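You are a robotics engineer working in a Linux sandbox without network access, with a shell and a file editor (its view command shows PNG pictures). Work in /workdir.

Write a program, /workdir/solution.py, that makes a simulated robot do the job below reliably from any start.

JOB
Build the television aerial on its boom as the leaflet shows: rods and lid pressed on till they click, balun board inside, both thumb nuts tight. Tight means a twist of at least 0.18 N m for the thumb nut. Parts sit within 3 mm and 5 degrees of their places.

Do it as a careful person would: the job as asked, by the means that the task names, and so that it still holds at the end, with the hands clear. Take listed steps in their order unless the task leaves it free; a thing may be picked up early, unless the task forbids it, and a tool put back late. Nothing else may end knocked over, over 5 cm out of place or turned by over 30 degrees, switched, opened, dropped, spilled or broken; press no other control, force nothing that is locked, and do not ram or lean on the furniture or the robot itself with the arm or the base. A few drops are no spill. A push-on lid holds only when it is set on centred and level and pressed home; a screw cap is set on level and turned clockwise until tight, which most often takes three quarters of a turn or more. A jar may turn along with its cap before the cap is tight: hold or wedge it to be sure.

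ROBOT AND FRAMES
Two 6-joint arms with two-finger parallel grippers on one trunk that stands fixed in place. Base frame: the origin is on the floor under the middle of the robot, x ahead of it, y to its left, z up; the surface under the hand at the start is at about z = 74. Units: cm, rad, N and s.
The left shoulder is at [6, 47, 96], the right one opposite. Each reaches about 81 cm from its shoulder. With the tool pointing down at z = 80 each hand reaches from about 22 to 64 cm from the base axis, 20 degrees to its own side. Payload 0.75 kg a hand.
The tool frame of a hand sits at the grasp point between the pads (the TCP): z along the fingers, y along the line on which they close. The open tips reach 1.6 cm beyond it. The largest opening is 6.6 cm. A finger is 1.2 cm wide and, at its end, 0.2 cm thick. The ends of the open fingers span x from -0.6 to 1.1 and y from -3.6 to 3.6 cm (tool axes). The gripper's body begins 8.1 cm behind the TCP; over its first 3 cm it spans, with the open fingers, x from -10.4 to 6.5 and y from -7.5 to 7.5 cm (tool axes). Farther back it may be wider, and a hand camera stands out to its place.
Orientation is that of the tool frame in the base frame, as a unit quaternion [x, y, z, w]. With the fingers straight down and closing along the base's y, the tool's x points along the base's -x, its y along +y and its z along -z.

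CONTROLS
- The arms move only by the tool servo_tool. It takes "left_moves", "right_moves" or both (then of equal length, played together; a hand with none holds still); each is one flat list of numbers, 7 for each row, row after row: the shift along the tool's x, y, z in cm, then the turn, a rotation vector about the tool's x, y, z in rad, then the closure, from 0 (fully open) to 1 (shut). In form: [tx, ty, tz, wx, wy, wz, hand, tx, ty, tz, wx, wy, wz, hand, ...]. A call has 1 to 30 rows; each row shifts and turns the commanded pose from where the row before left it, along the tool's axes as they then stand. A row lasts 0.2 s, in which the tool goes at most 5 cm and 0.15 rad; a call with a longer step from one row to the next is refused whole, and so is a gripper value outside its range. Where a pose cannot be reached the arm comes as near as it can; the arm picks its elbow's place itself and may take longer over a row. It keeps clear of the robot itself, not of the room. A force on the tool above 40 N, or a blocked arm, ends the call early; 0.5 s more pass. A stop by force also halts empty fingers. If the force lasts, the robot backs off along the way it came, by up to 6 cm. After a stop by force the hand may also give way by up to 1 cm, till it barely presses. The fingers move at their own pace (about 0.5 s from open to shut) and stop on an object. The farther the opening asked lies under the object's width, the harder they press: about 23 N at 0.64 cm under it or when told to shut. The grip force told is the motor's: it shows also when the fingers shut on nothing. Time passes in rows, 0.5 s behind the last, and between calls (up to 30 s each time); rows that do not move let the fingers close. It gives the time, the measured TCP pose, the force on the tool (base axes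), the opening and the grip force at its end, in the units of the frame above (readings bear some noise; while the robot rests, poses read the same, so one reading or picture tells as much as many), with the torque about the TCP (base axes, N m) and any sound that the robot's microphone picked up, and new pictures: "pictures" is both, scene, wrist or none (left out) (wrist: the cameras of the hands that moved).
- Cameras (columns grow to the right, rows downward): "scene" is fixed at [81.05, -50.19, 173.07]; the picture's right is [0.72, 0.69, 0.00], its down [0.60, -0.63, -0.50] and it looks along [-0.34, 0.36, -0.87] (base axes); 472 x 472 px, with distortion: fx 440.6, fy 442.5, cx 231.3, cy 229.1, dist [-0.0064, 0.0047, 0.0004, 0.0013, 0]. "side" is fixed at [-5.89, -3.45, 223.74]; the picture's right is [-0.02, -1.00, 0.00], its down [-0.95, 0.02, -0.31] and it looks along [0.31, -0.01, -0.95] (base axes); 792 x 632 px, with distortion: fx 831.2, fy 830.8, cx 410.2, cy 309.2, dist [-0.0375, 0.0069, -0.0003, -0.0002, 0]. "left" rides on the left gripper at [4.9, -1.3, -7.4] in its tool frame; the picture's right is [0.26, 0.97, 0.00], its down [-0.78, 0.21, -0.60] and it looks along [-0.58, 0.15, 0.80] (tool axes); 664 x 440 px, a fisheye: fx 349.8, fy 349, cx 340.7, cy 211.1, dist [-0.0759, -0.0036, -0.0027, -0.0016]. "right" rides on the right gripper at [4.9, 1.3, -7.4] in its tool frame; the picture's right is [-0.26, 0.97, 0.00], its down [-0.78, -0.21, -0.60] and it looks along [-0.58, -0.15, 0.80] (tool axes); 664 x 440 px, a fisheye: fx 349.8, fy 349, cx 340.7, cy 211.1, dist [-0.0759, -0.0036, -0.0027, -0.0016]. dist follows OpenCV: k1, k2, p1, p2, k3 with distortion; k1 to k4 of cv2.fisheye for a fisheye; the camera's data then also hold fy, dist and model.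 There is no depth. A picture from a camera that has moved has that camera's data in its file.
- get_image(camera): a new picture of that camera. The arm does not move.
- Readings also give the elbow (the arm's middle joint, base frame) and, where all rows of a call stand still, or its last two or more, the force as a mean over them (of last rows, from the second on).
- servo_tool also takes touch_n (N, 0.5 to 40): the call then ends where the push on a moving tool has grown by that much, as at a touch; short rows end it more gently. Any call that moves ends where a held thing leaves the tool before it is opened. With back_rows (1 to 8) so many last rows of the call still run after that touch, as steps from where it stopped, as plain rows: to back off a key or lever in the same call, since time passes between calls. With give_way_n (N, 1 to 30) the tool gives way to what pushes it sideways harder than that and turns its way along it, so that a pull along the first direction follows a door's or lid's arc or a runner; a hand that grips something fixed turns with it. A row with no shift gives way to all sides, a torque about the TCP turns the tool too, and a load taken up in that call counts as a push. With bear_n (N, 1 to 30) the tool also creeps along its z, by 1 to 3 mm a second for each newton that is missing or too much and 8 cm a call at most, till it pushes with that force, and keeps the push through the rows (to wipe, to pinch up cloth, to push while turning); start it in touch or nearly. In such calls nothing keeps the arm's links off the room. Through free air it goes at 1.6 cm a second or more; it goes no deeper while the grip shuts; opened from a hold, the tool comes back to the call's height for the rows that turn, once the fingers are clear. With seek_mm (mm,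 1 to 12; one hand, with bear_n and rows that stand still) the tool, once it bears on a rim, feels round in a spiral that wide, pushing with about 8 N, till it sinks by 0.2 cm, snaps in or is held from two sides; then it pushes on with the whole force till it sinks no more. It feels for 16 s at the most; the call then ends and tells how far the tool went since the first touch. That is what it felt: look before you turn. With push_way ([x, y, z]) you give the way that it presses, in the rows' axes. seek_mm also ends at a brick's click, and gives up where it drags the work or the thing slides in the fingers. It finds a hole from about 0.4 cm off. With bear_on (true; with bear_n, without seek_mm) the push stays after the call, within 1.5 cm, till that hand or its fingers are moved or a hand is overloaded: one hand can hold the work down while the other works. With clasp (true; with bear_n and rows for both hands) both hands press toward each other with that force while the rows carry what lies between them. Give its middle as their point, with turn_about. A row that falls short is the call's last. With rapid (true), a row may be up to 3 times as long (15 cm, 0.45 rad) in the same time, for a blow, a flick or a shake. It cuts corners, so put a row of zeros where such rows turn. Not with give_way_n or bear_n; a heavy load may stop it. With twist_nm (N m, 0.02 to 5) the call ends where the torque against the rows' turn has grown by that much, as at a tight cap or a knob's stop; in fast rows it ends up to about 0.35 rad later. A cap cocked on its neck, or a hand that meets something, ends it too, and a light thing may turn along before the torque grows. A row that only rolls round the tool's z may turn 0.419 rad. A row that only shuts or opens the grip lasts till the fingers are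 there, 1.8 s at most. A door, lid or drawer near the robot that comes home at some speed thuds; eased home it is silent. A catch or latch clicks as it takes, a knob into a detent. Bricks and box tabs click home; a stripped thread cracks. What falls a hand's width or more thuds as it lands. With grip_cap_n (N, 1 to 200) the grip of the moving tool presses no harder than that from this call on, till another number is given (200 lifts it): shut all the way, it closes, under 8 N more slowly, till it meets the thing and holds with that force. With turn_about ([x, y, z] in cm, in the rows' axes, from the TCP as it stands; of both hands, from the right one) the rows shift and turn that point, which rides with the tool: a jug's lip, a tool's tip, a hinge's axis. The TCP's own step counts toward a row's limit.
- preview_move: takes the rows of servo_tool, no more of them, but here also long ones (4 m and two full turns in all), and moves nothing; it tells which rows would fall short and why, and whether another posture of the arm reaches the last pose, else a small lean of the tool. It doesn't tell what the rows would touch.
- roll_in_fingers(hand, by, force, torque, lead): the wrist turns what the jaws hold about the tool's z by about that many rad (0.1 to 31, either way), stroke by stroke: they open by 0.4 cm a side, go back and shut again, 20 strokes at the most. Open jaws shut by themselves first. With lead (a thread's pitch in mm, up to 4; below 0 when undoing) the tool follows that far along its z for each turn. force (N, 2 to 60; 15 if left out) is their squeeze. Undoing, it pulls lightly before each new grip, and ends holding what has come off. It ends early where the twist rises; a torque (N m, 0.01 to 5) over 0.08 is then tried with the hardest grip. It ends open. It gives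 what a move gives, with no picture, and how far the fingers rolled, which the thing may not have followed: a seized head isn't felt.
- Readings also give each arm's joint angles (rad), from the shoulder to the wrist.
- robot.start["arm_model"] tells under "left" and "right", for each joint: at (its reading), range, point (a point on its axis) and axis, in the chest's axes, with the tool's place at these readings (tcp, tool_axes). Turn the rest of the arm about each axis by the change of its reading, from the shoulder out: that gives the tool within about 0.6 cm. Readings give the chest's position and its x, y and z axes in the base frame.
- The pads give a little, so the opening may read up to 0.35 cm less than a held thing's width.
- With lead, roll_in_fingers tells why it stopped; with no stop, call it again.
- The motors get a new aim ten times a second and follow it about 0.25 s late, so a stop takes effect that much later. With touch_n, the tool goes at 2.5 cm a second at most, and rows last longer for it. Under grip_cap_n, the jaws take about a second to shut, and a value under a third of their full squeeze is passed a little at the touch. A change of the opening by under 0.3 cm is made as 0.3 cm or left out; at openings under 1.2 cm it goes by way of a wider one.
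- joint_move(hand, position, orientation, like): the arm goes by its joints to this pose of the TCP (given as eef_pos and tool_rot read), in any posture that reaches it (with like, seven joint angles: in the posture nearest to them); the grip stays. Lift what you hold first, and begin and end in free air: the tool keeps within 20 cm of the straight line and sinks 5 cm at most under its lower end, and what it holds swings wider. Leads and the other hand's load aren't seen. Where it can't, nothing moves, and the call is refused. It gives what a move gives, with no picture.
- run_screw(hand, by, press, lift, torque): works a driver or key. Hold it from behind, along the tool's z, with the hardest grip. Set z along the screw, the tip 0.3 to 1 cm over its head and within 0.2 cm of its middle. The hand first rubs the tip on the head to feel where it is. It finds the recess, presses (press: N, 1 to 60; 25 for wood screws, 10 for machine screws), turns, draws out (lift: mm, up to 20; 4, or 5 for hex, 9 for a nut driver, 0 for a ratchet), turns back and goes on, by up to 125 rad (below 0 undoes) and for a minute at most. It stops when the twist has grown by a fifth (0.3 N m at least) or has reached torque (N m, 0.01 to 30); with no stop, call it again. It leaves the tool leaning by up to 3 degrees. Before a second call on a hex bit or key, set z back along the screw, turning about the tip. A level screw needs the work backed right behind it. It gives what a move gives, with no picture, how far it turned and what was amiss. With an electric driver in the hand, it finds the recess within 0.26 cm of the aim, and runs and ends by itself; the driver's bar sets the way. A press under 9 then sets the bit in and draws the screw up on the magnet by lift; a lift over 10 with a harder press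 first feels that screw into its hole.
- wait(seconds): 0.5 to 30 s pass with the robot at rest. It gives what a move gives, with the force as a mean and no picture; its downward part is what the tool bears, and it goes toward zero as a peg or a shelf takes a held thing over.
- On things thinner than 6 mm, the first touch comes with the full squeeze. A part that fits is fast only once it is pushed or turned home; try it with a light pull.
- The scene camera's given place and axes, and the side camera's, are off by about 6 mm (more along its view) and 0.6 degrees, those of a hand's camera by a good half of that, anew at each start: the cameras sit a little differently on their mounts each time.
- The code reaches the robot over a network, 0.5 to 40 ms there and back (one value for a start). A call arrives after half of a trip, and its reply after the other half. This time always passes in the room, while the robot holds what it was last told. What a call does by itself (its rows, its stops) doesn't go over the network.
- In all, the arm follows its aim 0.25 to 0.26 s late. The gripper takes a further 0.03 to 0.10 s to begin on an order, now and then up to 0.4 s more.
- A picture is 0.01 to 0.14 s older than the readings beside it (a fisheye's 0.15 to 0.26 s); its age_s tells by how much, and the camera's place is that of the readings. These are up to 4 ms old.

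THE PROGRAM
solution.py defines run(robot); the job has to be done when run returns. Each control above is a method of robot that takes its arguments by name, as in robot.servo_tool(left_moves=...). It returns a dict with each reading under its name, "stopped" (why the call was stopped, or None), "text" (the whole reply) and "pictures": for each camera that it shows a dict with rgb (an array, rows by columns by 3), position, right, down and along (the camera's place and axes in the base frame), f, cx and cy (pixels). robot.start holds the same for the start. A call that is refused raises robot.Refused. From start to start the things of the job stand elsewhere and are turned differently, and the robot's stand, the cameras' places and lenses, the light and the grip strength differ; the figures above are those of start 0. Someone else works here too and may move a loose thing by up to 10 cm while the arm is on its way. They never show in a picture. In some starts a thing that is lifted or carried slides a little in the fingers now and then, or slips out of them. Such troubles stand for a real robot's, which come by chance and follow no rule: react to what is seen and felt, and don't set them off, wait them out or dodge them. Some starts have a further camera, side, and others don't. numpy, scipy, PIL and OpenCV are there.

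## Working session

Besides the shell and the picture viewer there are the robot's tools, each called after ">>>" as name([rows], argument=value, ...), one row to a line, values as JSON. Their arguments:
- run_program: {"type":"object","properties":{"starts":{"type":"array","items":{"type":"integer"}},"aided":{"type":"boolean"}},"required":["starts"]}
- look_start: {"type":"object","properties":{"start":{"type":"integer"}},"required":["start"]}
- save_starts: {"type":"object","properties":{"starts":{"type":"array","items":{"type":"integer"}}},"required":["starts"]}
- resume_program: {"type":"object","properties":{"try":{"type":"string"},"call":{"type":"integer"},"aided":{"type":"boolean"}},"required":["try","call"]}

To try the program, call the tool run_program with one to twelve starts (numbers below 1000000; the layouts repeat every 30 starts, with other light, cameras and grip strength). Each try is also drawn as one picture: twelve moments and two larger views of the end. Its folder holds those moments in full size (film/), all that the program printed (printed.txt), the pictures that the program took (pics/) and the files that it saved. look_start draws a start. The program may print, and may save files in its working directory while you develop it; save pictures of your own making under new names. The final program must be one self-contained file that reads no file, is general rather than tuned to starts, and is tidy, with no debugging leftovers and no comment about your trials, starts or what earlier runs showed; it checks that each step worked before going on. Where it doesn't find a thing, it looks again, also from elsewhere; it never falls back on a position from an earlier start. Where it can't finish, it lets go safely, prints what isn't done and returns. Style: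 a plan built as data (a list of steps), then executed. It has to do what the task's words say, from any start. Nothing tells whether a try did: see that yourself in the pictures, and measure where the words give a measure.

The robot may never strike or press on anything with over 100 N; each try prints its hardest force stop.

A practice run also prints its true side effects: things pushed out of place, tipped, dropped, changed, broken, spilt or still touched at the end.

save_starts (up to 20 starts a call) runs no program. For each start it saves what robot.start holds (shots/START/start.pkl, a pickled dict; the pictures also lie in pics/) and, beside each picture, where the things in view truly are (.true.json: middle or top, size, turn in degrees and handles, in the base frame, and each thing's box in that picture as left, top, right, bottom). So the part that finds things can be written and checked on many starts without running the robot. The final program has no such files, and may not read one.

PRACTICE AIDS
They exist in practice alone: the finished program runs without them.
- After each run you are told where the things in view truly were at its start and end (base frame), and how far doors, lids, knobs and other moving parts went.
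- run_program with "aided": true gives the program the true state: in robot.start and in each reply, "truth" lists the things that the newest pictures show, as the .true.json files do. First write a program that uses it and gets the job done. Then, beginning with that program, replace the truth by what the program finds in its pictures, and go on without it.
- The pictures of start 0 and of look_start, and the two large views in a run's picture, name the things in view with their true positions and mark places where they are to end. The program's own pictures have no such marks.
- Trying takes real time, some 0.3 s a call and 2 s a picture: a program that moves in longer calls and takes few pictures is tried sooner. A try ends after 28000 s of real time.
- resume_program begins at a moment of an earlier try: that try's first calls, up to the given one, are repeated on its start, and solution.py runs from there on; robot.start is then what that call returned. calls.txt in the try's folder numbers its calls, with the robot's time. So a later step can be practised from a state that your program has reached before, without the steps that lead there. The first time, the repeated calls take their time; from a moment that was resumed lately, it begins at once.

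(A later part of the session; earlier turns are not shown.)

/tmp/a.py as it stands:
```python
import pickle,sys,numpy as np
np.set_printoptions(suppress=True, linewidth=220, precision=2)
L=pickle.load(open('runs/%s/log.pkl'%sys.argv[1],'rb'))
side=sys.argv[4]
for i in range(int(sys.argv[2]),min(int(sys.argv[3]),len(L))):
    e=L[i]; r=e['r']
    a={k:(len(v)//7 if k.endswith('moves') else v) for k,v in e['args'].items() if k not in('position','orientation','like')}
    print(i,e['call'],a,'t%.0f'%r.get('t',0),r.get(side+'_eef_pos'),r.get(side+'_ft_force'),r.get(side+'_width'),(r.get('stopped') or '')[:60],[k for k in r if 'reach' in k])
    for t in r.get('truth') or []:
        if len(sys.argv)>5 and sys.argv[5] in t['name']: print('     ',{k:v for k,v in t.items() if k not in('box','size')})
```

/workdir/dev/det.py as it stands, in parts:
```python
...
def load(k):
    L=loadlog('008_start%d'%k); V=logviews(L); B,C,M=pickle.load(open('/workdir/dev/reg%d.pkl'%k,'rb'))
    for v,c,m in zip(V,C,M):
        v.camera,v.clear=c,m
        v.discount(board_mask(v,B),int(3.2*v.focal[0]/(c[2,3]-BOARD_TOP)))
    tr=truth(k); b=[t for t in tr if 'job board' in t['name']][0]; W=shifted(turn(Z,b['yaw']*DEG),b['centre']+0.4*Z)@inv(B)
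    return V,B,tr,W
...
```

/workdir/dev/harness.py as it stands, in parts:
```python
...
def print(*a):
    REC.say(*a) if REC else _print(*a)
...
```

```bash
cd /workdir && export OMP_NUM_THREADS=1 && sed -n '/^19[0-9] /,/^225 /p' runs/028_start84/trace.txt | cut -c1-200; python3 /tmp/a.py 028_start84 196 222 right; python3 - <<'E'
import pickle,numpy as np
L=pickle.load(open('runs/028_start84/log.pkl','rb'))
for i in (200,202,204,206,208,210,212,214):
    r=L[i]['r']; print(i,r['right_elbow'],r['right_joint angles'],r['right_tool_rot'])
print(L[204]['r']['text'])
E
```

```text
192 421 gate 3 [0.6 -0.2 2.6|-0.0 -0.2 0.1] [-1.1  1.7  1.1]
193 422 press 6 [0.0 0.4 1.6|0.2 -0.1 -0.0] [1.4, -0.87, 8.73]
194 424 SOUND heard snap
194 424 press 14 [0.2 0.4 0.6|0.2 -0.1 -0.0] [-0.85, 1.01, 15.98]
198 429 FITTED [-0.6 0.3 -0.3|0.1 1.0 0.1] [  0.92 127.47   0.95]
198 429 PICK short rod right at [ 33. -56.] lean 49 40 w 2.6 to [33. 10. 76.]
200 439 STOP stopped in row 24 (right hand): the arm was blocked; the commanded pose is now the measured one
200 439 press on the four short rods: stopped in row 24 (right hand): the arm was blocked; the commanded pose is now the measured one
200 439 PICK short rod right at [ 33. -56.] lean 49 40 w 2.6 to [33. 10. 76.]
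202 443 STOP stopped in row 4 (right hand): the arm was blocked; the commanded pose is now the measured one
202 443 press on the four short rods: stopped in row 4 (right hand): the arm was blocked; the commanded pose is now the measured one
202 443 PICK short rod right at [ 33. -56.] lean 59 30 w 2.6 to [38.  4. 76.]
204 450 STOP stopped in row 20 (right hand): the arm was blocked (forearm on something outside); the commanded pose is now the measured one
204 450 press on the four short rods: stopped in row 20 (right hand): the arm was blocked (forearm on something outside); the commanded pose is now the measured one
204 450 PICK short rod right at [ 33. -56.] lean 59 30 w 2.6 to [36. 10. 76.]
206 455 STOP stopped in row 6 (right hand): the arm was blocked (forearm on something outside); the commanded pose is now the measured one
206 455 press on the four short rods: stopped in row 6 (right hand): the arm was blocked (forearm on something outside); the commanded pose is now the measured one
206 455 PICK short rod right at [ 33. -56.] lean 49 40 w 2.6 to [33. 10. 76.]
208 463 STOP stopped in row 21 (right hand): the arm was blocked; the commanded pose is now the measured one
208 463 press on the four short rods: stopped in row 21 (right hand): the arm was blocked; the commanded pose is now the measured one
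208 463 PICK short rod right at [ 33. -56.] lean 49 40 w 2.6 to [33. 10. 76.]
210 467 STOP stopped in row 4 (right hand): the arm was blocked; the commanded pose is now the measured one
210 467 press on the four short rods: stopped in row 4 (right hand): the arm was blocked; the commanded pose is now the measured one
210 467 PICK short rod right at [ 33. -56.] lean 59 30 w 2.6 to [38.  4. 76.]
212 474 STOP stopped in row 16 (right hand): the arm was blocked (forearm on something outside); the commanded pose is now the measured one
212 474 press on the four short rods: stopped in row 16 (right hand): the arm was blocked (forearm on something outside); the commanded pose is now the measured one
212 474 PICK short rod right at [ 33. -56.] lean 59 30 w 2.6 to [36. 10. 76.]
214 478 STOP stopped in row 7 (right hand): the arm was blocked (forearm on something outside); the commanded pose is now the measured one
214 478 press on the four short rods: stopped in row 7 (right hand): the arm was blocked (forearm on something outside); the commanded pose is now the measured one
214 478 PICK short rod right at [ 33. -56.] lean 20 19 w 2.6 to [37.  5. 78.]
217 487   exact True [0.3 -0.6 0.3|0.0 -0.6 -1.2] sup 0.87 fill 0.90 n 155
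226 503   hold [0.3 0.0 -0.6|-0.1 0.1 0.1] sup 0.88 fill 0.92 n 192 w 2.53
226 503   reg 137 [-1.9 -2.7 0.9|-0.2 -0.2 -0.1]
231 508 PICK short rod left at [36.  5.] lean 0 0 w 2.6 to [38. 27. 78.]
234 519   exact True [1.0 2.4 -0.2|-0.0 -0.5 -0.3] sup 0.84 fill 0.94 n 151
243 531   hold [-1.1 -0.0 3.6|-0.5 -0.5 -0.0] sup 0.90 fill 0.92 n 172 w 2.51
246 536 PICK short rod left at [38. 27.] lean 49 40 w 2.6 to [40. 25. 76.]
248 541   exact True [0.4 -0.4 -1.0|-0.0 0.5 -0.5] sup 0.74 fill 0.91 n 158
256 556   hold [-0.0 -0.1 0.4|-0.2 -0.5 0.5] sup 0.83 fill 0.86 n 144 w 2.53
260 561 PICK short rod left at [40. 26.] lean 49 39 w 2.6 to [38. 24. 75.]
263 572   exact True [-0.3 0.4 -1.8|-0.3 1.5 -0.1] sup 0.90 fill 0.76 n 142
268 584   hold [0.5 -0.1 -0.1|0.0 0.6 -0.2] sup 0.94 fill 0.76 n 164 w 2.53
271 588 PICK short rod left at [38. 24.] lean 9 9 w 1.8 to [47.  3. 82.]
274 599   exact True [-0.5 0.1 -0.6|0.2 0.8 -0.1] sup 0.82 fill 0.92 n 121
280 609   hold [1.7 -0.0 0.5|-0.0 0.0 -0.2] sup 0.87 fill 0.98 n 133 w 1.69
286 618 gate 6 [-0.7 0.6 8.8|-0.1 -0.2 -0.1] [ 5.8 -6.3 -1.2]
288 620 gate 2 [0.1 0.5 2.4|0.1 -0.0 -0.4] [0.1 0.4 1.8]
289 621 press 6 [-0.2 0.7 0.8|0.1 0.1 -0.0] [-1.06, 0.16, 8.77]
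290 622 SOUND heard snap
290 622 press 14 [-0.1 0.4 -0.4|0.0 0.1 -0.0] [-1.79, 1.52, 16.19]
294 627 FITTED [-0.4 0.1 0.2|0.4 0.3 0.0] [  0.81 131.34   0.97]
294 627 PICK long rod right at [37. -0.] lean 49 39 w 2.6 to [ 59. -34.  75.]
297 640   exact True [0.7 0.7 0.2|0.4 0.9 -0.0] sup 0.96 fill 0.77 n 171
305 655   hold [-0.1 0.1 -0.2|0.1 0.6 0.2] sup 0.94 fill 0.92 n 177 w 2.53
309 660 PICK long rod right at [ 59. -34.] lean 0 0 w 1.8 to [ 47. -15.  82.]
311 666   exact True [-0.5 1.0 -0.8|0.1 -0.1 -0.1] sup 0.88 fill 0.96 n 104
316 675   hold [-0.3 0.0 0.1|0.0 -0.2 0.0] sup 0.87 fill 0.98 n 141 w 1.69
321 680 gate 5 [1.3 1.2 8.4|0.1 -0.2 -0.1] [-0.3  0.5  1.5]
324 683 gate 3 [0.8 1.4 1.3|0.3 0.0 -0.0] [1.2 1.4 2. ]
325 685 press 6 [0.9 1.6 0.7|0.3 0.0 -0.0] [0.87, 0.04, 11.88]
326 686 SOUND heard snap
326 686 press 14 [1.4 1.0 -0.6|0.1 -0.1 -0.1] [-1.01, -1.26, 18.01]
330 690 FITTED [0.6 0.4 -0.9|0.2 -0.3 -0.1] [  0.95 133.83   0.94]
330 690 PICK long rod right at [ 38. -21.] lean 49 39 w 2.6 to [ 33. -10.  75.]
332 698   exact True [1.0 0.4 -2.3|0.3 0.8 0.1] sup 0.77 fill 0.83 n 158
339 712   hold [0.2 0.1 -0.3|0.1 0.2 -0.0] sup 0.92 fill 0.77 n 177 w 2.53
343 718 PICK long rod right at [ 33. -10.] lean 0 0 w 1.8 to [ 47. -11.  82.]
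345 724   exact True [0.6 1.4 -2.3|-0.6 -0.1 -0.3] sup 0.88 fill 0.81 n 107
352 734   hold [-0.5 0.1 0.2|0.1 -0.8 0.0] sup 0.88 fill 0.97 n 142 w 1.69
357 739 gate 5 [-0.3 0.5 7.8|0.2 0.0 -0.1] [-0.3 -0.1  1.1]
359 742 gate 2 [1.6 0.3 0.9|-0.0 0.0 0.0] [-2.9 -3.5  1.6]
360 743 press 6 [1.0 0.8 0.5|0.1 0.1 0.0] [-2.34, -2.82, 9.21]
361 744 SOUND heard snap
361 744 press 14 [1.2 1.1 -0.6|0.0 -0.0 0.0] [-0.59, -1.14, 17.7]
365 749 FITTED [0.7 0.3 -0.7|0.2 -0.5 0.0] [  0.94 133.63   0.92]
365 749 PICK long rod right at [61. -6.] lean 51 51 w 0.8 to [34. -7. 75.]
367 756   exact True [-0.4 -0.3 -0.2|0.0 -0.0 0.2] sup 0.86 fill 0.84 n 133
374 768   hold [1.0 0.1 -0.1|0.3 0.0 0.5] sup 0.90 fill 0.79 n 139 w 0.63
378 773 PICK long rod right at [33. -7.] lean 9 9 w 1.8 to [47. -6. 82.]
380 781   exact True [0.4 0.2 -1.7|-0.2 -0.5 -0.1] sup 0.97 fill 0.82 n 122
390 796   hold [-1.3 -0.1 1.7|0.1 -0.9 0.1] sup 0.82 fill 0.89 n 135 w 1.69
393 799 gate 3 [-0.5 1.2 6.6|-0.2 -0.0 -0.2] [-1.6 -1.7  0.9]
398 804 gate 5 [0.4 1.6 2.0|0.2 0.1 -0.1] [0.9 0.3 0.9]
399 805 press 6 [1.6 1.6 -0.3|0.2 -0.1 -0.0] [-0.58, -1.64, 6.0]
400 807 SOUND heard snap
400 807 press 14 [1.2 1.9 -1.8|0.2 -0.1 0.0] [0.12, -0.84, 15.17]
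404 812 FITTED [0.4 0.5 -0.9|0.3 -0.0 -0.1] [  0.9  113.53   0.83]
404 812 PICK long rod right at [ 57. -54.] lean 13 9 w 2.6 to [ 38. -22.  76.]
406 819   exact True [2.0 -0.2 0.6|0.1 -4.9 -0.2] sup 0.81 fill 0.96 n 169
412 831   hold [-0.0 0.1 -0.2|-0.1 0.6 -0.2] sup 0.83 fill 0.98 n 201 w 2.53
416 836 PICK long rod right at [ 38. -22.] lean 49 39 w 2.6 to [ 37. -25.  75.]
418 841   reg 266 [3.7 -1.3 0.1|0.0 -0.1 -0.0]
418 841   exact True [1.1 -3.0 -1.4|-0.3 0.7 0.1] sup 0.72 fill 0.84 n 158
425 856   hold [0.8 0.2 -0.2|0.4 2.0 -0.1] sup 0.91 fill 0.77 n 176 w 2.53
428 860 PICK long rod right at [ 37. -25.] lean 19 19 w 1.8 to [47. -1. 82.]
431 871   exact True [-0.2 1.1 -1.1|-0.0 -0.4 -0.0] sup 0.94 fill 0.92 n 122
438 886   hold [0.7 0.4 1.2|0.2 -1.0 -0.4] sup 0.78 fill 0.81 n 130 w 1.69
443 891 gate 5 [0.8 -0.3 6.5|-0.0 -0.0 0.2] [0.4 0.9 1. ]
447 894 gate 4 [-0.3 -0.2 3.2|0.1 -0.0 0.4] [2.2 1.5 5.2]
449 897 press 6 [0.0 0.1 2.6|-0.1 -0.3 0.2] [-2.77, -2.04, 10.47]
450 898 SOUND heard snap
450 898 press 14 [0.1 -0.6 2.1|-0.1 -0.5 0.2] [-2.85, -3.48, 16.19]
454 902 FITTED [0.4 0.6 -0.8|-0.1 -0.3 0.1] [  0.9  127.94   0.8 ]
454 902 PICK dipole left at [57. 25.] lean 40 49 w 2.6 to [38.  5. 77.]
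457 913   exact True [-1.2 -0.1 0.1|-0.2 0.6 0.3] sup 0.79 fill 0.96 n 377
465 929   hold [-0.2 0.0 0.3|-0.2 -3.6 0.2] sup 0.88 fill 0.93 n 452 w 2.56
469 935 PICK dipole right at [38.  5.] lean 59 30 w 2.6 to [ 47. -21.  82.]
472 944   exact True [-1.2 -0.2 -0.5|0.1 -1.6 -0.1] sup 0.87 fill 0.87 n 408
479 959   hold [-1.1 0.1 0.7|-0.2 -5.0 -0.3] sup 0.92 fill 0.96 n 438 w 2.56
481 963 gate 2 [0.0 0.9 11.5|-0.0 -0.3 -0.2] [0.6 0.  1.1]
483 966 press 2 [-0.3 0.8 0.1|0.2 -0.1 -0.1] [-0.31, -0.49, 3.2]
486 969 FITTED [-0.2 0.6 0.6|0.5 0.3 -0.1] [  0.9  400.5    0.97]
486 969 PICK thumb nut right at [ 42. -48.] lean 49 40 w 2.56 to [ 33. -11.  75.]
488 975   exact True [0.4 0.7 -0.9|-0.5 -1.5 0.1] sup 0.82 fill 0.94 n 65
498 991   hold [-0.7 0.0 0.4|-0.2 -2.1 0.1] sup 0.83 fill 0.93 n 76 w 2.41
501 995 PICK thumb nut right at [ 33. -11.] lean 0 0 w 2.56 to [ 47. -26.  84.]
503 1002   exact True [-1.0 0.2 -0.2|1.8 0.8 -0.4] sup 0.93 fill 0.78 n 53
510 1013   hold [-0.3 0.2 1.1|0.1 -0.3 -0.0] sup 0.89 fill 0.82 n 65 w 2.41
510 1013 sweep [-2.4  2.4]
514 1020 gate 4 [0.0 -1.3 6.2|-0.2 0.0 0.0] [ 5.4  3.5 -0.4]
515 1021 press 2 [0.0 -1.2 6.1|-0.1 0.1 0.0] [-3.13, -1.96, 6.5]
516 1024 press 2 [-0.3 -1.2 5.7|0.1 -0.2 0.4] [1.25, 0.5, 9.63]
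558 1118 STOP stopped in row 18 (right hand): the torque grew by the amount asked; the commanded pose is now the measured one
558 1118 stroke stop True 38 0.18
570 1128 twists True 0.08 [0.02 0.06 0.12 0.16 0.24 0.26 0.28 0.31]
573 1132 FITTED [0.3 0.8 1.3|-0.9 0.9 0.0] [ 0.88 62.05  0.95]
573 1132 PICK balun board left at [30. 29.] lean 12 29 w 2.6 to [34. -9. 75.]
576 1145   exact True [2.4 0.1 0.4|1.0 1.9 -2.0] sup 0.92 fill 0.73 n 107
583 1159   hold [1.0 -0.1 1.6|-0.0 -1.1 -0.2] sup 0.85 fill 0.82 n 132 w 2.49
588 1165 PICK balun board right at [33. -9.] lean 0 0 w 2.6 to [ 47. -21.  84.]
591 1177   exact True [-0.4 -1.1 -1.0|-0.2 0.2 0.1] sup 0.90 fill 0.83 n 103
596 1187   hold [-0.1 0.0 0.2|-0.1 -0.0 0.4] sup 0.95 fill 0.85 n 126 w 2.51
599 1190 gate 3 [0.0 -0.1 4.8|0.1 -0.1 0.1] [0.3 0.6 1.3]
601 1192 press 2 [0.6 0.1 0.5|0.2 -0.0 0.1] [0.18, 0.35, 4.11]
604 1196 FITTED [-0.1 -0.2 0.2|0.0 0.4 0.1] [ 0.89 75.64  0.62]
604 1196 PICK lid left at [41. 38.] lean 7 0 w 5.8 to [34.  2. 75.]
607 1204   exact True [-0.4 -0.2 0.5|-1.0 -1.0 1.4] sup 0.86 fill 0.66 n 119
615 1217   hold [0.6 -0.1 2.0|0.1 0.3 0.1] sup 0.98 fill 0.96 n 160 w 5.68
619 1222 PICK lid right at [34.  2.] lean 9 9 w 5.8 to [ 47. -21.  84.]
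622 1234   exact True [-0.4 -0.6 0.1|0.1 -0.3 -0.2] sup 1.00 fill 0.90 n 91
632 1251   hold [-1.2 0.1 3.4|0.2 -3.3 -0.0] sup 0.99 fill 0.99 n 157 w 5.74
634 1254 gate 2 [0.2 0.2 2.3|-0.0 0.3 0.1] [-2.7 -1.3  3.5]
635 1255 press 6 [-0.1 0.7 1.3|0.1 0.3 0.1] [-0.91, -0.48, 9.75]
636 1256 SOUND heard snap
636 1256 press 14 [0.7 0.4 -0.1|-0.0 0.1 0.1] [-1.27, -0.62, 17.23]
640 1260 FITTED [0.6 0.1 1.0|0.1 0.3 0.1] [  1.   104.49   0.99]
640 1260 PICK reflector right at [ 50. -41.] lean 0 0 w 1.7 to [ 47. -30.  78.]
642 1266   exact True [-0.0 0.3 1.2|0.5 -0.1 0.2] sup 0.67 fill 0.92 n 275
648 1275 STOP stopped in row 5 (right hand): the held thing left the tool; the commanded pose is now the measured one
648 1275 set the reflector on its stud: stopped in row 5 (right hand): the held thing left the tool; the commanded pose is now the measured one
655 1286 stock 14
655 1286 PICK reflector right at [ 50. -42.] lean 20 20 w 1.7 to [ 47. -30.  78.]
658 1300   exact True [-3.3 -0.2 4.7|0.1 2.3 -0.4] sup 0.93 fill 0.98 n 265
665 1311   hold [0.4 0.5 0.7|-0.0 -0.6 -0.3] sup 0.84 fill 0.92 n 294 w 1.75
670 1316 gate 5 [2.0 0.4 46.8|0.1 -0.4 -0.0] [-0.5  0.   0.6]
675 1321 gate 5 [-0.2 0.2 12.1|0.1 0.1 0.1] [0.1 0.1 0.7]
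677 1324 press 2 [0.1 1.1 2.3|0.2 -0.0 0.2] [-1.76, -1.35, 7.28]
680 1327 FITTED [-1.2 0.6 0.1|0.5 0.1 -0.0] [  0.86 269.91   0.97]
680 1327 PICK thumb nut right at [ 31. -32.] lean 39 40 w 2.56 to [ 42. -42.  76.]
683 1340   exact True [1.9 3.3 -0.3|-0.9 -0.4 -0.0] sup 0.90 fill 0.93 n 96
689 1351   hold [-0.6 0.1 0.0|0.2 -0.0 0.2] sup 0.81 fill 0.83 n 94 w 2.41
694 1357 PICK thumb nut right at [ 42. -42.] lean 39 50 w 2.56 to [ 33. -11.  75.]
696 1365   exact True [1.0 0.2 -0.1|0.3 -2.9 0.2] sup 0.85 fill 0.88 n 67
704 1380   hold [-0.4 -0.0 -0.6|-0.0 1.6 0.1] sup 0.84 fill 0.96 n 78 w 2.41
706 1383 PICK thumb nut right at [ 34. -11.] lean 0 0 w 2.56 to [ 47. -34.  84.]
709 1392   exact True [1.0 -0.4 -0.0|0.8 1.3 0.4] sup 0.98 fill 0.81 n 55
716 1403   hold [-1.1 0.2 0.6|0.0 -0.5 -0.0] sup 0.81 fill 0.92 n 64 w 2.41
716 1403 sweep [-2.1  1.2]
722 1412 gate 6 [1.4 -0.4 6.5|-0.1 -0.1 -0.2] [-2.1 -0.7  4.8]
723 1414 press 2 [1.3 -0.2 6.4|-0.1 -0.1 -0.2] [-1.16, -1.21, 9.15]
724 1417 press 2 [0.2 -0.3 6.7|-0.2 -0.1 0.4] [-1.43, -0.02, 7.88]
780 1524 STOP stopped in row 5 (right hand): the torque grew by the amount asked; the commanded pose is now the measured one
780 1524 stroke stop True 40 0.24
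795 1536 twists True 0.08 [0.23 0.22 0.15 0.11 0.18 0.25 0.3  0.31]
798 1539 FITTED [1.4 0.9 1.2|-0.9 0.2 -0.2] [ 0.85 61.14  0.98]
196 servo_tool {'left_moves': 1} t427 [28.8, -46.28, 105.02] [0.6, -0.2, 0.4] 4.03  []
197 servo_tool {'left_moves': 4} t428 [28.8, -46.28, 105.02] [0.6, 0.0, -0.1] 4.03  []
198 servo_tool {'left_moves': 1, 'pictures': 'wrist'} t429 [28.8, -46.28, 105.02] [-0.1, 0.1, -0.1] 4.03  []
199 servo_tool {'left_moves': 14} t434 [28.8, -46.28, 105.02] [0.0, 0.1, 0.2] 4.03  []
200 servo_tool {'right_moves': 24} t439 [30.04, -58.11, 81.37] [1.4, -1.1, -2.5] 4.03 stopped in row 24 (right hand): the arm was blocked; the com []
201 joint_move {'hand': 'right'} t441 [30.03, -58.09, 81.38] [1.5, -0.5, -0.5] 4.03  []
202 servo_tool {'right_moves': 4} t443 [30.17, -58.02, 80.43] [0.1, 1.2, 0.2] 4.03 stopped in row 4 (right hand): the arm was blocked; the comm []
203 joint_move {'hand': 'right'} t446 [30.16, -58.0, 80.44] [-0.6, 0.5, 1.1] 4.03  []
204 servo_tool {'right_moves': 30} t450 [31.43, -57.19, 96.07] [-0.9, 1.7, 0.0] 4.03 stopped in row 20 (right hand): the arm was blocked (forearm []
205 joint_move {'hand': 'right'} t453 [31.4, -57.18, 96.05] [0.7, -0.8, 0.0] 4.03  []
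206 servo_tool {'right_moves': 20} t455 [32.24, -56.95, 96.48] [-0.4, 2.1, 0.3] 4.03 stopped in row 6 (right hand): the arm was blocked (forearm  []
207 joint_move {'hand': 'right'} t458 [32.22, -56.93, 96.46] [-0.4, 0.5, -0.6] 4.03  []
208 servo_tool {'right_moves': 23} t463 [29.27, -58.29, 85.55] [0.7, -0.4, -2.4] 4.03 stopped in row 21 (right hand): the arm was blocked; the com []
209 joint_move {'hand': 'right'} t466 [29.27, -58.32, 85.57] [0.3, 0.1, -0.4] 4.03  []
210 servo_tool {'right_moves': 6} t467 [29.45, -58.29, 84.27] [-0.4, 0.0, -1.9] 4.03 stopped in row 4 (right hand): the arm was blocked; the comm []
211 joint_move {'hand': 'right'} t470 [29.43, -58.27, 84.3] [1.1, 1.7, -0.9] 4.03  []
212 servo_tool {'right_moves': 30} t474 [30.56, -57.5, 96.54] [0.5, 1.2, 0.5] 4.03 stopped in row 16 (right hand): the arm was blocked (forearm []
213 joint_move {'hand': 'right'} t477 [30.54, -57.48, 96.53] [0.5, -1.1, -0.3] 4.03  []
214 servo_tool {'right_moves': 23} t478 [31.53, -57.16, 96.95] [-0.2, -0.1, -0.4] 4.03 stopped in row 7 (right hand): the arm was blocked (forearm  []
215 joint_move {'hand': 'right'} t481 [31.49, -57.15, 96.92] [0.3, 0.1, -0.6] 4.03  []
216 servo_tool {'right_moves': 24} t487 [33.47, -53.56, 81.69] [-0.2, 0.7, 1.9] 4.03  []
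217 servo_tool {'right_moves': 1, 'pictures': 'wrist'} t487 [33.47, -53.56, 81.66] [0.9, -0.3, 1.0] 4.03  []
218 servo_tool {'right_moves': 4} t490 [33.22, -54.1, 79.39] [1.3, 0.5, 2.1] 4.03  []
219 servo_tool {'right_moves': 4} t491 [33.03, -54.66, 77.47] [0.4, -0.1, 2.5] 4.03  []
220 joint_move {'hand': 'right'} t492 [32.76, -54.78, 77.43] [-1.6, 0.5, -1.2] 4.03  []
221 joint_move {'hand': 'right'} t493 [33.03, -54.79, 77.4] [0.9, 1.0, -0.2] 4.03  []
200 [16.7, -61.2, 120.89] [-0.922, 0.424, 0.0, 2.227, 0.737, 1.187, 0.4] [0.729, 0.545, 0.34, -0.238]
202 [17.4, -61.7, 120.3] [-0.913, 0.459, 0.0, 2.215, 0.738, 1.173, 0.377] [0.723, 0.552, 0.339, -0.24]
204 [11.01, -53.32, 125.51] [-0.897, 0.072, 0.0, 2.122, 0.744, 1.573, -0.808] [0.151, 0.881, 0.443, 0.072]
206 [11.32, -53.5, 125.39] [-0.883, 0.082, 0.0, 2.108, 0.773, 1.581, -1.271] [-0.059, 0.886, 0.424, 0.181]
208 [14.21, -58.37, 123.19] [-0.946, 0.281, 0.0, 2.241, 0.693, 1.281, 0.483] [0.732, 0.543, 0.339, -0.234]
210 [15.01, -59.2, 122.51] [-0.935, 0.323, 0.0, 2.234, 0.698, 1.253, 0.454] [0.728, 0.549, 0.337, -0.235]
212 [10.31, -52.59, 125.7] [-0.918, 0.038, 0.0, 2.129, 0.717, 1.583, -0.485] [0.292, 0.851, 0.438, 0.003]
214 [10.69, -52.91, 125.61] [-0.897, 0.054, 0.0, 2.112, 0.749, 1.593, -0.99] [0.062, 0.89, 0.435, 0.118]
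t: 450.5
left_eef_pos: [29.22, 48.08, 104.74]
left_tool_rot: [0.001, 1.0, 0.007, 0.005]
left_ft_force: [0.0, 1.5, 0.7]
left_wrist_torque: [0.02, 0.05, -0.01]
left_width: 2.6
left_grip_force: 0.1
left_joint angles: [-0.035, -0.426, 0.0, 2.032, -0.014, 1.525, -0.037]
left_elbow: [-1.01, 46.78, 125.83]
right_eef_pos: [31.43, -57.19, 96.07]
right_tool_rot: [0.151, 0.881, 0.443, 0.072]
right_ft_force: [-0.9, 1.7, 0.0]
right_wrist_torque: [0.08, -0.07, -0.01]
right_width: 4.03
right_grip_force: 0.1
right_joint angles: [-0.897, 0.072, 0.0, 2.122, 0.744, 1.573, -0.808]
right_elbow: [11.01, -53.32, 125.51]
right joints allow a turn about the tool's z of: [3.84, -2.094]
the right forearm leant on something, up to 35 N
chest position: [-0.01, 0.02, 95.99]
chest axes: [[1.0, 0.0, 0.0002], [0.0, 1.0, -0.0004], [-0.0002, 0.0004, 1.0]]
stops so far: 3
stopped in row 20 (right hand): the arm was blocked (forearm on something outside); the commanded pose is now the measured one
```

```bash
cd /workdir && cat src/i_bench.py src/h_spot.py
```

```text
# ------------------------------------------------------- what is on the bench

DOWN = turn(Y, np.pi)
# Views for the first survey: the spot looked at (toward the arm's own side, away from the robot), heading, distance.
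SURVEY = [(12, -7, 0, 36), (36, -7, 60, 34), (36, 8, 150, 34), (12, 8, -60, 34), (22, 0, -120, 30), (4, 0, 100, 30)]


class Setback(Exception):
    """A step did not work out, and may be tried anew."""


class Part:
    def __init__(self, kind, T):
        self.kind, self.T = kind, T
        self.fitted = self.doubted = self.vetted = False


@functools.cache
def looking_attitudes():
    leans = [0 * X] + [rot(toward * DEG * Z) @ X * lean * DEG for lean in (15, 30, 45) for toward in range(0, 360, 30)]
    return np.concatenate([pose(R=rot(lean)) @ turn(Z, np.arange(0, 360, 30) * DEG) @ DOWN for lean in leans])


class Bench:
    """Keeps track of the board, the boom and the parts, and of the arms' errors, by pictures."""

    def __init__(self, picture):
        view = View(picture)
        self.board, blueness = find_board(view)
        leaflet, contrast = find_leaflet(view, self.board)
        self.certainty = min(blueness / 0.2, contrast / 0.55)
        self.fixtures, self.parts = [(BOOM, self.board), (LEAFLET, leaflet)], []
        self.sky = Space(raised(self.board, 12.5), [(LEAFLET, raised(leaflet, 8))])

    def things(self, *but):
        return self.fixtures + [(p.kind.shape, p.T) for p in self.parts if p not in but]

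    def space(self, *but, more=()):
        return Space(self.board, self.things(*but) + list(more))

    def loose(self, kind=None):
        return [p for p in self.parts if kind in (None, p.kind) and not p.fitted]

    def vantage(self, arm, target, heading, distance):
        """A tool pose, high above everything, from which the hand's camera looks down on the target."""
        eye, attitudes = arm.mount[:3, 3], looking_attitudes()
        gaze = unit(5.4 * Z - eye)
        wanted = rot(-arm.sign * heading * DEG * Z) @ ((target - arm.shoulder) * [1, 1, 0])
        cost = angle(attitudes[:, :3, :3] @ gaze, -Z) + 0.7 * angle(-attitudes[:, :3, 0] * [1, 1, 0], wanted)
        tools = shifted(attitudes, target - carry(attitudes, eye + distance * gaze))[cost.argsort()]
        return next((T for T in tools[np.isfinite(strain(arm, tools))] if self.sky.clearance(hand_solid(OPENING), T) > 1.4), None)

    @staticmethod
    def picture(arm):
        view = View(arm.stand_still(pictures='wrist')['pictures'][arm.side])
        view.q, view.opening = arm.q, arm.width
        return view

    @staticmethod
    def mask_fingers(arm, view):
        view.clear &= ~view.silhouette(finger_blades(view.opening) + finger_roots(view.opening), inv(arm.seat), 4)

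    def register(self, arm, view, others=(), seed=0):
        """Finds the camera's true pose from the board and the boom, and learns the arm's errors from it."""
        slope = arm.camera_slope(view.q)
        expected = slope @ arm.doubt @ slope.T
        camera, board = Belief(arm.camera_at(view.q), expected), Belief(self.board)
        blur = view.focal[0] * np.sqrt(np.trace(expected[3:, 3:]) + np.trace(expected[:3, :3]) / 30 ** 2)
        boom = Sight(view, camera, BOOM, board)
        if blur > 10:
            search([Sight(view, camera, BORDER, board), boom], camera, most=400, worth=300, seed=seed)
        hidden = [Sight(view, camera, shape, Belief(T)) for shape, T in others]
        support, edges = fit([Sight(view, camera, BOARD, board), boom], (12, 8, 5, 3), hidden)
        arm.learn(slope, expected, log6(inv(camera.prior) @ camera.T), camera.covariance)
        view.camera = camera.T
        return (2 * support - 1) @ edges

    def calibrate(self, arm, views):
        """Finds the camera's seat from the open fingers, then the errors that best explain all the views."""
        camera = find_camera_seat(views, arm.mount, arm.doubt[SEAT, SEAT])
        arm.error[SEAT], arm.doubt[SEAT, SEAT] = log6(inv(arm.mount) @ camera.T), camera.covariance + spread(0.02, 0.05)
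        for view in views:
            self.mask_fingers(arm, view)
        before, outcomes = (arm.error, arm.doubt), []

        def go_through(order, seed):
            score = 0
            for view in order:
                arm.forget(100)
                score += self.register(arm, view, seed=seed)
            return score

        for seed in range(2 * len(views)):
            arm.error, arm.doubt = before
            order = views[seed // 2:] + views[:seed // 2]
            outcomes.append((go_through(order[::-1] if seed % 2 else order, seed), arm.error, arm.doubt))
        _, arm.error, doubt = max(outcomes, key=lambda outcome: outcome[0])
        arm.doubt = doubt + 0.01 * before[1]
        score = go_through(views, 0)
        for view in views:
            view.discount(self.board)
        return score

    def look(self, arm, view=None, held=None):
        """Places a picture of this hand's camera, and notes which parts are no longer where they lay."""
        view = view or self.picture(arm)
        self.mask_fingers(arm, view)
        self.register(arm, view, self.things()[1:])
        view.discount(self.board)
        sights = covers(view, self.things())
        for part, sight in zip(self.parts, sights[len(self.fixtures):]):
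            if not part.fitted and part is not held and norm(view.camera[:3, 3] - part.T[:3, 3]) < 35:
                fill, share = colour_fit([sight], sights)
                part.doubted |= share > 0.6 and fill < 0.22
        return view

    def sightings(self, views, spots):
        """In how many of the views each spot (board's frame) shows well."""
        count = np.zeros(len(spots))
        for view in views:
            p = carry(inv(view.camera) @ self.board, spots)
            count += (view.clear & ~view.covered(self.things()))[view.index(view.pixels(p))] * ramp(norm(p), 50, 35)
        return count

    def take_stock(self, views, missing, patch=WORK_AREA):
        """Adds those of the missing parts (kind: number) that the views show; gives the places of unsure finds."""
        scan, hints = Scan(views, self.board, patch), []
        for kind, number in missing.items():
            sure, unsure = scan.parts(kind, number, self.things())
            self.parts += [Part(kind, find.T) for find in sure]
            hints += [find.T[:3, 3] for find in unsure[:2 * (number - len(sure))]]
        return hints

    def place_exactly(self, part, view):
        """Corrects a lying part's pose from a close view; False where the part is not there."""
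        kind, known, middle = part.kind, self.things(part), carry(part.T, part.kind.shape.middle)

        def attempt(T, **options):
            return refine(kind, T, [view], self.board, known, **options)

        def likelihood(find, worth=evidence):
            far, turned = gap(part.T @ pose(kind.shape.centre), kind.twin(find.T, part.T) @ pose(kind.shape.centre))
            return worth(find) - 0.05 * min(far, 2) - 0.12 * min(turned, 1) - 0.4 * sunk(kind, inv(self.board) @ find.T)

        group = next(Scan([view], self.board, carry(inv(self.board), middle)[:2] + [[-2], [2]]).candidates(kind, known, 1, 8), [])
        best = max([attempt(part.T, jolt=NO_JOLT)] + [attempt(T) for T in [part.T] + group], key=likelihood)
        for T, gaze in (part.T, Z), (best.T, middle - view.camera[:3, 3]):
            best = max([best] + second_thoughts(kind, T, [view], self.board, known, gaze), key=likelihood)
        as_thought = gap(kind.twin(best.T, part.T), part.T)[1] < 40 * DEG
        for k, jolt in enumerate(0.7 * np.random.default_rng(0).normal(size=(40, 6))):
            if merit(best) > 1.85 - 0.02 * k and k > 3:
                break
            level, start = k % 4 < 2, part.T if k % 2 and as_thought else best.T
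            rival = attempt(attempt(start, level=level, jolt=jolt).T, level=level, jolt=NO_JOLT)
            tilt = angle(kind.twin(rival.T, best.T)[2, :3], best.T[2, :3])
            if likelihood(rival, merit) > likelihood(best, merit) + (0.005 if level else 0.05 + 0.5 * tilt):
                best = rival
        part.T, part.doubted = (kind.twin(best.T, part.T), False) if convincing(best) else (part.T, True)
        return not part.doubted

    def find_on_seat(self, part, view, seat):
        """How the part truly sits, where it has just been let go."""
        A = adjoint(pose(part.kind.shape.centre))
        sights = [Sight(view, Belief(view.camera), part.kind.shape, Belief(seat, A @ spread(0.2, 2.5) @ A.T))]
        others = covers(view, self.things(part))
        return appraise(sights, others, *fit(sights, (8, 5, 4, 3), others, faith=0.1))

    def find_hold(self, arm, view, kind, hold):
        """The pose in the tool's frame of a part that was held at hold and may have slid; None where it is not seen."""
        view.camera = arm.camera_at(view.q)
        view.discount(self.board)
        camera, pinch = Belief(arm.seat), pose(FINGERTIP - 0.4 * Z)
        A = adjoint(inv(hold) @ pinch)
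        fingers = [Sight(view, camera, Solid(finger_blades(view.opening) + finger_roots(view.opening)), Belief(np.eye(4)))]

        def attempt(T, slack, reaches):
            body = Belief(T, A @ spread([0.1 * slack, 0.04, 0.1 * slack], [0.8, 1.5 * slack, 0.8]) @ A.T)
            sights = [Sight(view, camera, kind.shape, body)]
            return appraise(sights, fingers, *fit(sights, reaches, fingers, faith=0.1))

        def likelihood(find):
            far, turned = gap(inv(hold) @ pinch, inv(find.T) @ pinch)
            return find.support + 0.5 * find.fill - 0.1 * far - 0.25 * turned

        slides = pose(np.array(list(itertools.product(np.arange(-0.9, 1, 0.3), [0], np.arange(-0.9, 1, 0.3)))))
        starts = [hold]
        for pivot in np.array([0, -7, 7, -16, 16, -28, 28, -42, 42]) * DEG:
            poses = pinch @ slides @ turn(Y, pivot) @ inv(pinch) @ hold
            starts += list(poses[colour_score(Sight(view, camera, kind.shape, Belief(poses))).argsort()[-2:]])
        rough = sorted((attempt(T, 3, (12, 7, 4)) for T in starts), key=likelihood)[-3:]
        moved = max((attempt(attempt(find.T, 3, (8, 5)).T, 2, (4, 3)) for find in rough), key=likelihood)
        kept = attempt(hold, 1.2, (5, 4, 3))
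        best = moved if likelihood(moved) > likelihood(kept) + 0.03 else kept
        return best if convincing(best) or best.support > 0.7 and best.fill > 0.3 else None


# -------------------------------------------------------------- finding things

CELL, NO_JOLT = 0.4, np.zeros(6)
WORK_AREA = np.array([[-56.0, -23], [56, 29]])
Find = namedtuple('Find', 'T support edges fill')


def merit(find):
    return find.support + find.fill


def evidence(find):
    """How much speaks for a pose against other poses of the same part: one that explains more edges counts for more."""
    return find.support + find.fill + 0.45 * np.log(max(find.edges * (find.support - 0.25), 10))


def convincing(find):
    return find.support > 0.42 and find.fill > 0.5 and merit(find) > 1.1 and find.edges > 15


def find_board(view):
    """The board's pose from a fixed camera, as a blue rectangle with table around it, and how well it fits."""
    gain = (2 * view.suits[COLOURS.index('blue')].astype(np.float32) - 1) * view.clear
    u, v = np.meshgrid(np.arange(-85, 85, 0.5), np.arange(-50, 50, 0.5))
    inner, outer = (tuple(int(n) for n in size / 0.5 + 1) for size in (BOARD_SIZE, BOARD_SIZE + 8))
    best = None, -np.inf
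    for yaw in np.arange(-120, -59, 1.5) * DEG:
        plane = shifted(turn(Z, yaw), [48, 0, BOARD_TOP])
        points = carry(inv(view.camera) @ plane, np.column_stack([u.ravel(), v.ravel(), 0 * u.ravel()]))
        flat = sample(gain, view.pixels(points)).reshape(u.shape)
        score = 2 * cv2.boxFilter(flat, -1, inner, normalize=False) - cv2.boxFilter(flat, -1, outer, normalize=False)
        at = np.unravel_index(score.argmax(), score.shape)
        if score[at] / np.prod(outer) > best[1]:
            best = plane @ pose([u[at], v[at], 0]), score[at] / np.prod(outer)
    return best


def find_leaflet(view, board):
    """The pose of the leaflet behind the board, as a leaning sheet that is whiter than its surroundings, and how well it fits."""
    tone = cv2.GaussianBlur(np.log(view.rgb[:, :, 2].astype(np.float32) + 10), (0, 0), 0.8) / 0.15
    corners = np.array([s * LEAFLET_WIDTH / 2 * X + up * LEAFLET_SLOPE for s, up in ((-1, 0), (1, 0), (1, 1), (-1, 1))])
    outline = np.linspace(corners, np.roll(corners, 1, 0), 14)[1:-1].reshape(-1, 3)

    def best_of(trials):
        poses = board @ shifted(turn(Z, trials[:, 2] * DEG), trials * [1, 1, 0] - BOARD_THICK * Z)
        score = view.contrast(tone, inv(view.camera) @ poses, outline, 0.98 * outline + 0.01 * LEAFLET_SLOPE, 1.5)
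        return trials[score.argmax()], poses[score.argmax()], score.max()

    rough = [best_of(np.array(list(itertools.product(np.arange(-20, 20, 0.7), np.arange(18, 30, 0.5), [yaw]))))[0]
             for yaw in np.arange(-15, 16, 1.5)]
    nudges = np.array(list(itertools.product([0, -0.3, 0.3], [0, -0.2, 0.2], [0, -0.6, 0.6])))
    return best_of(np.concatenate([trial + nudges for trial in rough]))[1:]


def find_camera_seat(views, mount, doubt):
    """A hand camera's pose in the tool's frame, from the open fingers, which stay dark in all of its views."""
    rgb = np.sort([view.rgb for view in views], axis=0)[-2]
    tone = -cv2.GaussianBlur(np.log(rgb.mean(2, dtype=np.float32) + 10), (0, 0), 1.5) / 0.6
    blades, roots = Shape(finger_blades(OPENING)), Shape(finger_roots(OPENING))
    index, rim = blades.outline(mount[:3, 3])
    index = index[rim & (blades.edge[index, 2] > -2.5)]
    outline, within = blades.edge[index], blades.edge[index] - 0.05 * (blades.side1 + blades.side2)[index]
    camera, tool = Belief(mount, doubt), Belief(np.eye(4))
    for step in (0.08, 0.02):
        seats = camera.T @ pose(step * np.array(list(itertools.product(range(-10, 11), repeat=3))) * [1, 1, 1.8])
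        camera.T = seats[views[0].contrast(tone, inv(seats), outline, within, 3).argmax()]
    fit([Sight(v, camera, blades, tool) for v in views], (5, 4, 3), [Sight(v, camera, roots, tool) for v in views])
    return camera


def covers(view, things):
    return [Sight(view, Belief(view.camera), shape, Belief(T)) for shape, T in things]


def colour_fit(sights, others):
    """How well the pixels that the shape would fill suit its colours, each colour counting alike, and its share in sight."""
    (suited, seen), whole = np.zeros((2, len(COLOURS))), 1e-9
    for sight in sights:
        T, shape, view = relative(sight), sight.shape, sight.view
        p, eye = carry(T, shape.face), inv(T)[:3, 3]
        size = shape.area * np.maximum(-(p * (shape.normal @ T[:3, :3].T)).sum(1), 0) / norm(p) ** 3
        size[size > 0] *= ~shape.hides(eye, (shape.face + 0.03 * shape.normal)[size > 0])
        shown, whole = size * in_sight(sight, p, others), whole + size.sum()
        np.add.at(suited, shape.face_colour, shown * view.suits[(shape.face_colour, *view.index(view.pixels(p)))])
        np.add.at(seen, shape.face_colour, shown)
    weight = 1 / (seen + 0.15 * seen.sum() + 1e-9)
    return weight @ suited / (weight @ seen + 1e-9), seen.sum() / whole


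def appraise(sights, others, support, edges):
    return Find(sights[0].body.T, support @ edges / max(edges.sum(), 1e-6), edges.sum(), colour_fit(sights, others)[0])


def settled(kind, T):
    """The pose (board's frame) to which a part that is put at T tips over the edge of the board or of the boom's foot."""
    shape, tilts = kind.shape, np.array([(x, y, 0) for x in (0, -1, 1) for y in (0, -1, 1)]) * 2.5 * DEG
    for _ in range(14):
        middle = carry(T, shape.middle)
        poses = shifted(pose(R=rot(tilts)) @ shifted(T, -middle), middle)
        p = carry(poses, shape.cloud)
        lifts = (ground(p) - p[..., 2]).max(1)
        best = (lifts + 0.1 * norm(tilts)).argmin()
        T = raised(poses[best], lifts[best])
        if best == 0:
            break
    return T


def sunk(kind, T):
    """How deep a part at T (board's frame) would lie in the board or the table; it may hang over the table's front."""
    p = carry(T, kind.shape.corners)
    depth = ground(p[:, None] + 0.6 * np.array([X, -X, Y, -Y])).min(1) - p[:, 2] - 0.12
    return depth.max(where=p[:, 1] > -BOARD_SIZE[1] / 2 - 2, initial=0)


def shows(view, kind, T):
    """Whether enough of a part at T lies in the picture to fit it; from close by, less will do."""
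    p = carry(inv(view.camera) @ T, kind.shape.face[::7])
    return view.usable(view.pixels(p)).mean() > (0.1 if norm(p).min() < 16 else 0.25)


def refine(kind, T, views, board, known, level=True, jolt=None):
    """Fits a part that lies about at T to the nearest of the views; a jolt (in shares of the doubt) sets where it begins."""
    corners = carry(inv(board) @ T, kind.shape.corners)
    level = level and np.ptp(ground(corners[corners[:, 2] < corners[:, 2].min() + 1.1])) == 0
    A = adjoint(inv(T) @ pose(carry(T, kind.shape.centre)))
    body = Belief(T, A @ (spread([0.4, 0.4, 0.12], [1, 1, 5]) if level else spread(0.4, [8, 8, 5])) @ A.T)
    body.prior = raised(T, sunk(kind, inv(board) @ T))
    views = sorted((v for v in views if shows(v, kind, T)), key=lambda v: norm(v.camera[:3, 3] - T[:3, 3]))[:4]
    if not views:
        return Find(T, 0, 0, 0)
    sights = [Sight(v, Belief(v.camera), kind.shape, body) for v in views]
    others = [cover for v in views for cover in covers(v, known)]
    scale = views[0].focal[0] / norm(views[0].camera[:3, 3] - T[:3, 3])
    if jolt is not None:
        body.T = T @ exp6(np.linalg.cholesky(body.covariance) @ jolt)
    elif not level or scale > 18:
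        search(sights, body, count=60, most=100, worth=0.3 * scale ** 2)
    return appraise(sights, others, *fit(sights, (10, 6, 4, 3) if scale > 18 else (6, 4, 3), others))


def second_thoughts(kind, T, views, board, known, gaze=Z):
    """Fits from the poses that may be mistaken for T by one who looks along the gaze."""
    starts = [board @ settled(kind, P) for P in kind.look_alikes(inv(board) @ T, gaze @ board[:3, :3])]
    rough = [refine(kind, P, views, board, known, jolt=jolt) for P in starts for jolt in (None, NO_JOLT)[len(views) > 1:]]
    return [refine(kind, find.T, views, board, known, jolt=NO_JOLT) for find in sorted(rough, key=evidence)[-4:]]


def best_fit(kind, starts, views, board, known):
    """The best of the fits from these poses, after the most promising ones have had a second go."""
    def likelihood(find):
        return evidence(find) - 0.2 * kind.lies_oddly(find.T)

    finds = sorted((refine(kind, T, views, board, known) for T in starts), key=likelihood)
    best = max(finds + [refine(kind, find.T, views, board, known) for find in finds[-2:] if merit(find) > 0.8], key=likelihood)
    return max([best] + (second_thoughts(kind, best.T, views, board, known) if merit(best) > 0.8 else []), key=likelihood)


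class Scan:
    """Tries a part at every place of a patch of the work area, by its colours in the views."""

    def __init__(self, views, board, patch):
        self.views, self.board, self.pixels = views, board, {}
        x, y = np.meshgrid(*(np.arange(a, b, CELL) for a, b in patch.T), indexing='ij')
        self.grid = np.stack([x, y, ground(np.stack([x, y], -1))], -1)

    def layer(self, colour, level, masks):
        """How well the places at this height suit the colour, from -1 to 1; near views count more."""
        if level not in self.pixels:
            seen = [carry(inv(v.camera) @ self.board, self.grid.reshape(-1, 3) + level * CELL * Z) for v in self.views]
            self.pixels[level] = [(np.ravel_multi_index(v.index(v.pixels(p)), v.clear.shape).astype(np.int32),
                                   np.minimum(35 / norm(p), 2).astype(np.float32)) for v, p in zip(self.views, seen)]
        gain, total = 0, 0.25
        for view, mask, (index, near) in zip(self.views, masks, self.pixels[level]):
            weight = near * mask.take(index)
            gain, total = gain + weight * (2 * view.suits[colour].take(index).astype(np.float32) - 1), total + weight
        return (gain / total).reshape(self.grid.shape[:2])

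    def candidates(self, kind, known, places, each):
        """For each of the likeliest places, the likeliest poses there."""
        masks = [v.clear & ~v.covered(known, 1) for v in self.views]
        pad, (n, m) = int(2 * kind.shape.radius / CELL), self.grid.shape[:2]
        layer = functools.cache(lambda colour, level: np.pad(self.layer(colour, level, masks), pad))
        scores, poses = [], []
        for rest, (core, colours) in zip(kind.rests, kind.cores):
            for T in kind.attitudes(rest, 7.5 if kind.shape.radius > 5 else 15):
                cells = np.round(carry(T, core) / CELL).astype(int) + [pad, pad, 0]
                scores.append(sum(layer(c, k)[i:i + n, j:j + m] for (i, j, k), c in zip(cells.tolist(), colours)) / len(core))
                poses.append(T)
        scores, poses = np.array(scores), np.array(poses)
        same_rest = norm(poses[:, None, 2, :3] - poses[:, 2, :3]) < 0.01
        best = scores.max(0)
        for _ in range(places):
            at = np.unravel_index(best.argmax(), best.shape)
            least, near = max(best[at] - 0.3, -0.2), norm(self.grid[..., :2] - self.grid[at][:2]) < 2.8
            if best[at] < least:
                return
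            best[near], local, group = -1, scores[:, near], []
            top = local.max(1)
            while len(group) < each and top.max() >= least:
                k = top.argmax()
                group.append(self.board @ settled(kind, shifted(poses[k], self.grid[near][local[k].argmax()])))
                top = np.where(gap(poses, poses[k])[1] < 25 * DEG, -1, top - 0.06 * same_rest[k])
            yield group

    def parts(self, kind, number, known, spare=3):
        """Up to so many parts of this kind that the views show beyond doubt, besides the known things; and unsure finds."""
        finds = [best_fit(kind, group, self.views, self.board, known) for group in self.candidates(kind, known, number + spare, 8)]
        sure, unsure = [], []
        for find in sorted(finds, key=merit, reverse=True):
            if not any(overlap(kind.shape, find.T, *thing) for thing in known + [(kind.shape, t.T) for t in sure]):
                (sure if convincing(find) else unsure).append(find)
        return sure[:number], [find for find in unsure if merit(find) > 0.8]


def overlap(shape, T, other, P):
    """Whether a fair share of one shape lies inside the other."""
    return (other.depths(carry(inv(P) @ T, shape.face)).min(1) < 0.15).mean() > 0.2
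```

```bash
cd /workdir && export OMP_NUM_THREADS=1 && python3 - <<'E'
import pickle,numpy as np
from scipy.spatial.transform import Rotation as R
np.set_printoptions(suppress=True,precision=1)
L=pickle.load(open('runs/028_start84/log.pkl','rb'))
for i in (200,202,204,206,208,210,212,214,216):
    r=L[i]['r']; M=R.from_quat(r['right_tool_rot']).as_matrix(); p=np.array(r['right_eef_pos'])
    print(i,'elbow',r['right_elbow'],'wrist',p-20*M[:,2],'z',M[:,2].round(2), [l for l in r['text'].split('\n') if 'leant' in l])
E
ls runs/028_start84/pics | head -5; ls shots/24/pics; grep -l "leant\|blocked" runs/*/trace.txt
```

```text
200 elbow [16.7, -61.2, 120.89] wrist [ 25.3 -72.5  94.5] z [ 0.2  0.7 -0.7] ['the right forearm leant on something, up to 15 N']
202 elbow [17.4, -61.7, 120.3] wrist [ 25.7 -72.4  93.5] z [ 0.2  0.7 -0.7] ['the right forearm leant on something, up to 25 N']
204 elbow [11.01, -53.32, 125.51] wrist [ 26.2 -72.4 108. ] z [ 0.3  0.8 -0.6] ['the right forearm leant on something, up to 35 N']
206 elbow [11.32, -53.5, 125.39] wrist [ 26.8 -72.4 108. ] z [ 0.3  0.8 -0.6] ['the right forearm leant on something, up to 36 N']
208 elbow [14.21, -58.37, 123.19] wrist [ 24.4 -72.5  98.8] z [ 0.2  0.7 -0.7] ['the right forearm leant on something, up to 16 N']
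210 elbow [15.01, -59.2, 122.51] wrist [ 24.8 -72.5  97.5] z [ 0.2  0.7 -0.7] ['the right forearm leant on something, up to 33 N']
212 elbow [10.31, -52.59, 125.7] wrist [ 25.3 -72.4 108.9] z [ 0.3  0.7 -0.6] ['the right forearm leant on something, up to 38 N']
214 elbow [10.69, -52.91, 125.61] wrist [ 26.2 -72.4 108.8] z [ 0.3  0.8 -0.6] ['the right forearm leant on something, up to 39 N']
216 elbow [17.81, -46.82, 124.2] wrist [ 35.8 -46.5 100.3] z [-0.1 -0.3 -0.9] ['the right forearm leant on something, up to 6 N']
000_left.json
000_left.png
000_right.json
000_right.png
000_scene.json
000_left.json
000_left.png
000_left.true.json
000_right.json
000_right.png
000_right.true.json
000_scene.json
000_scene.png
000_scene.true.json
000_side.json
000_side.png
000_side.true.json
runs/028_start84/trace.txt
```

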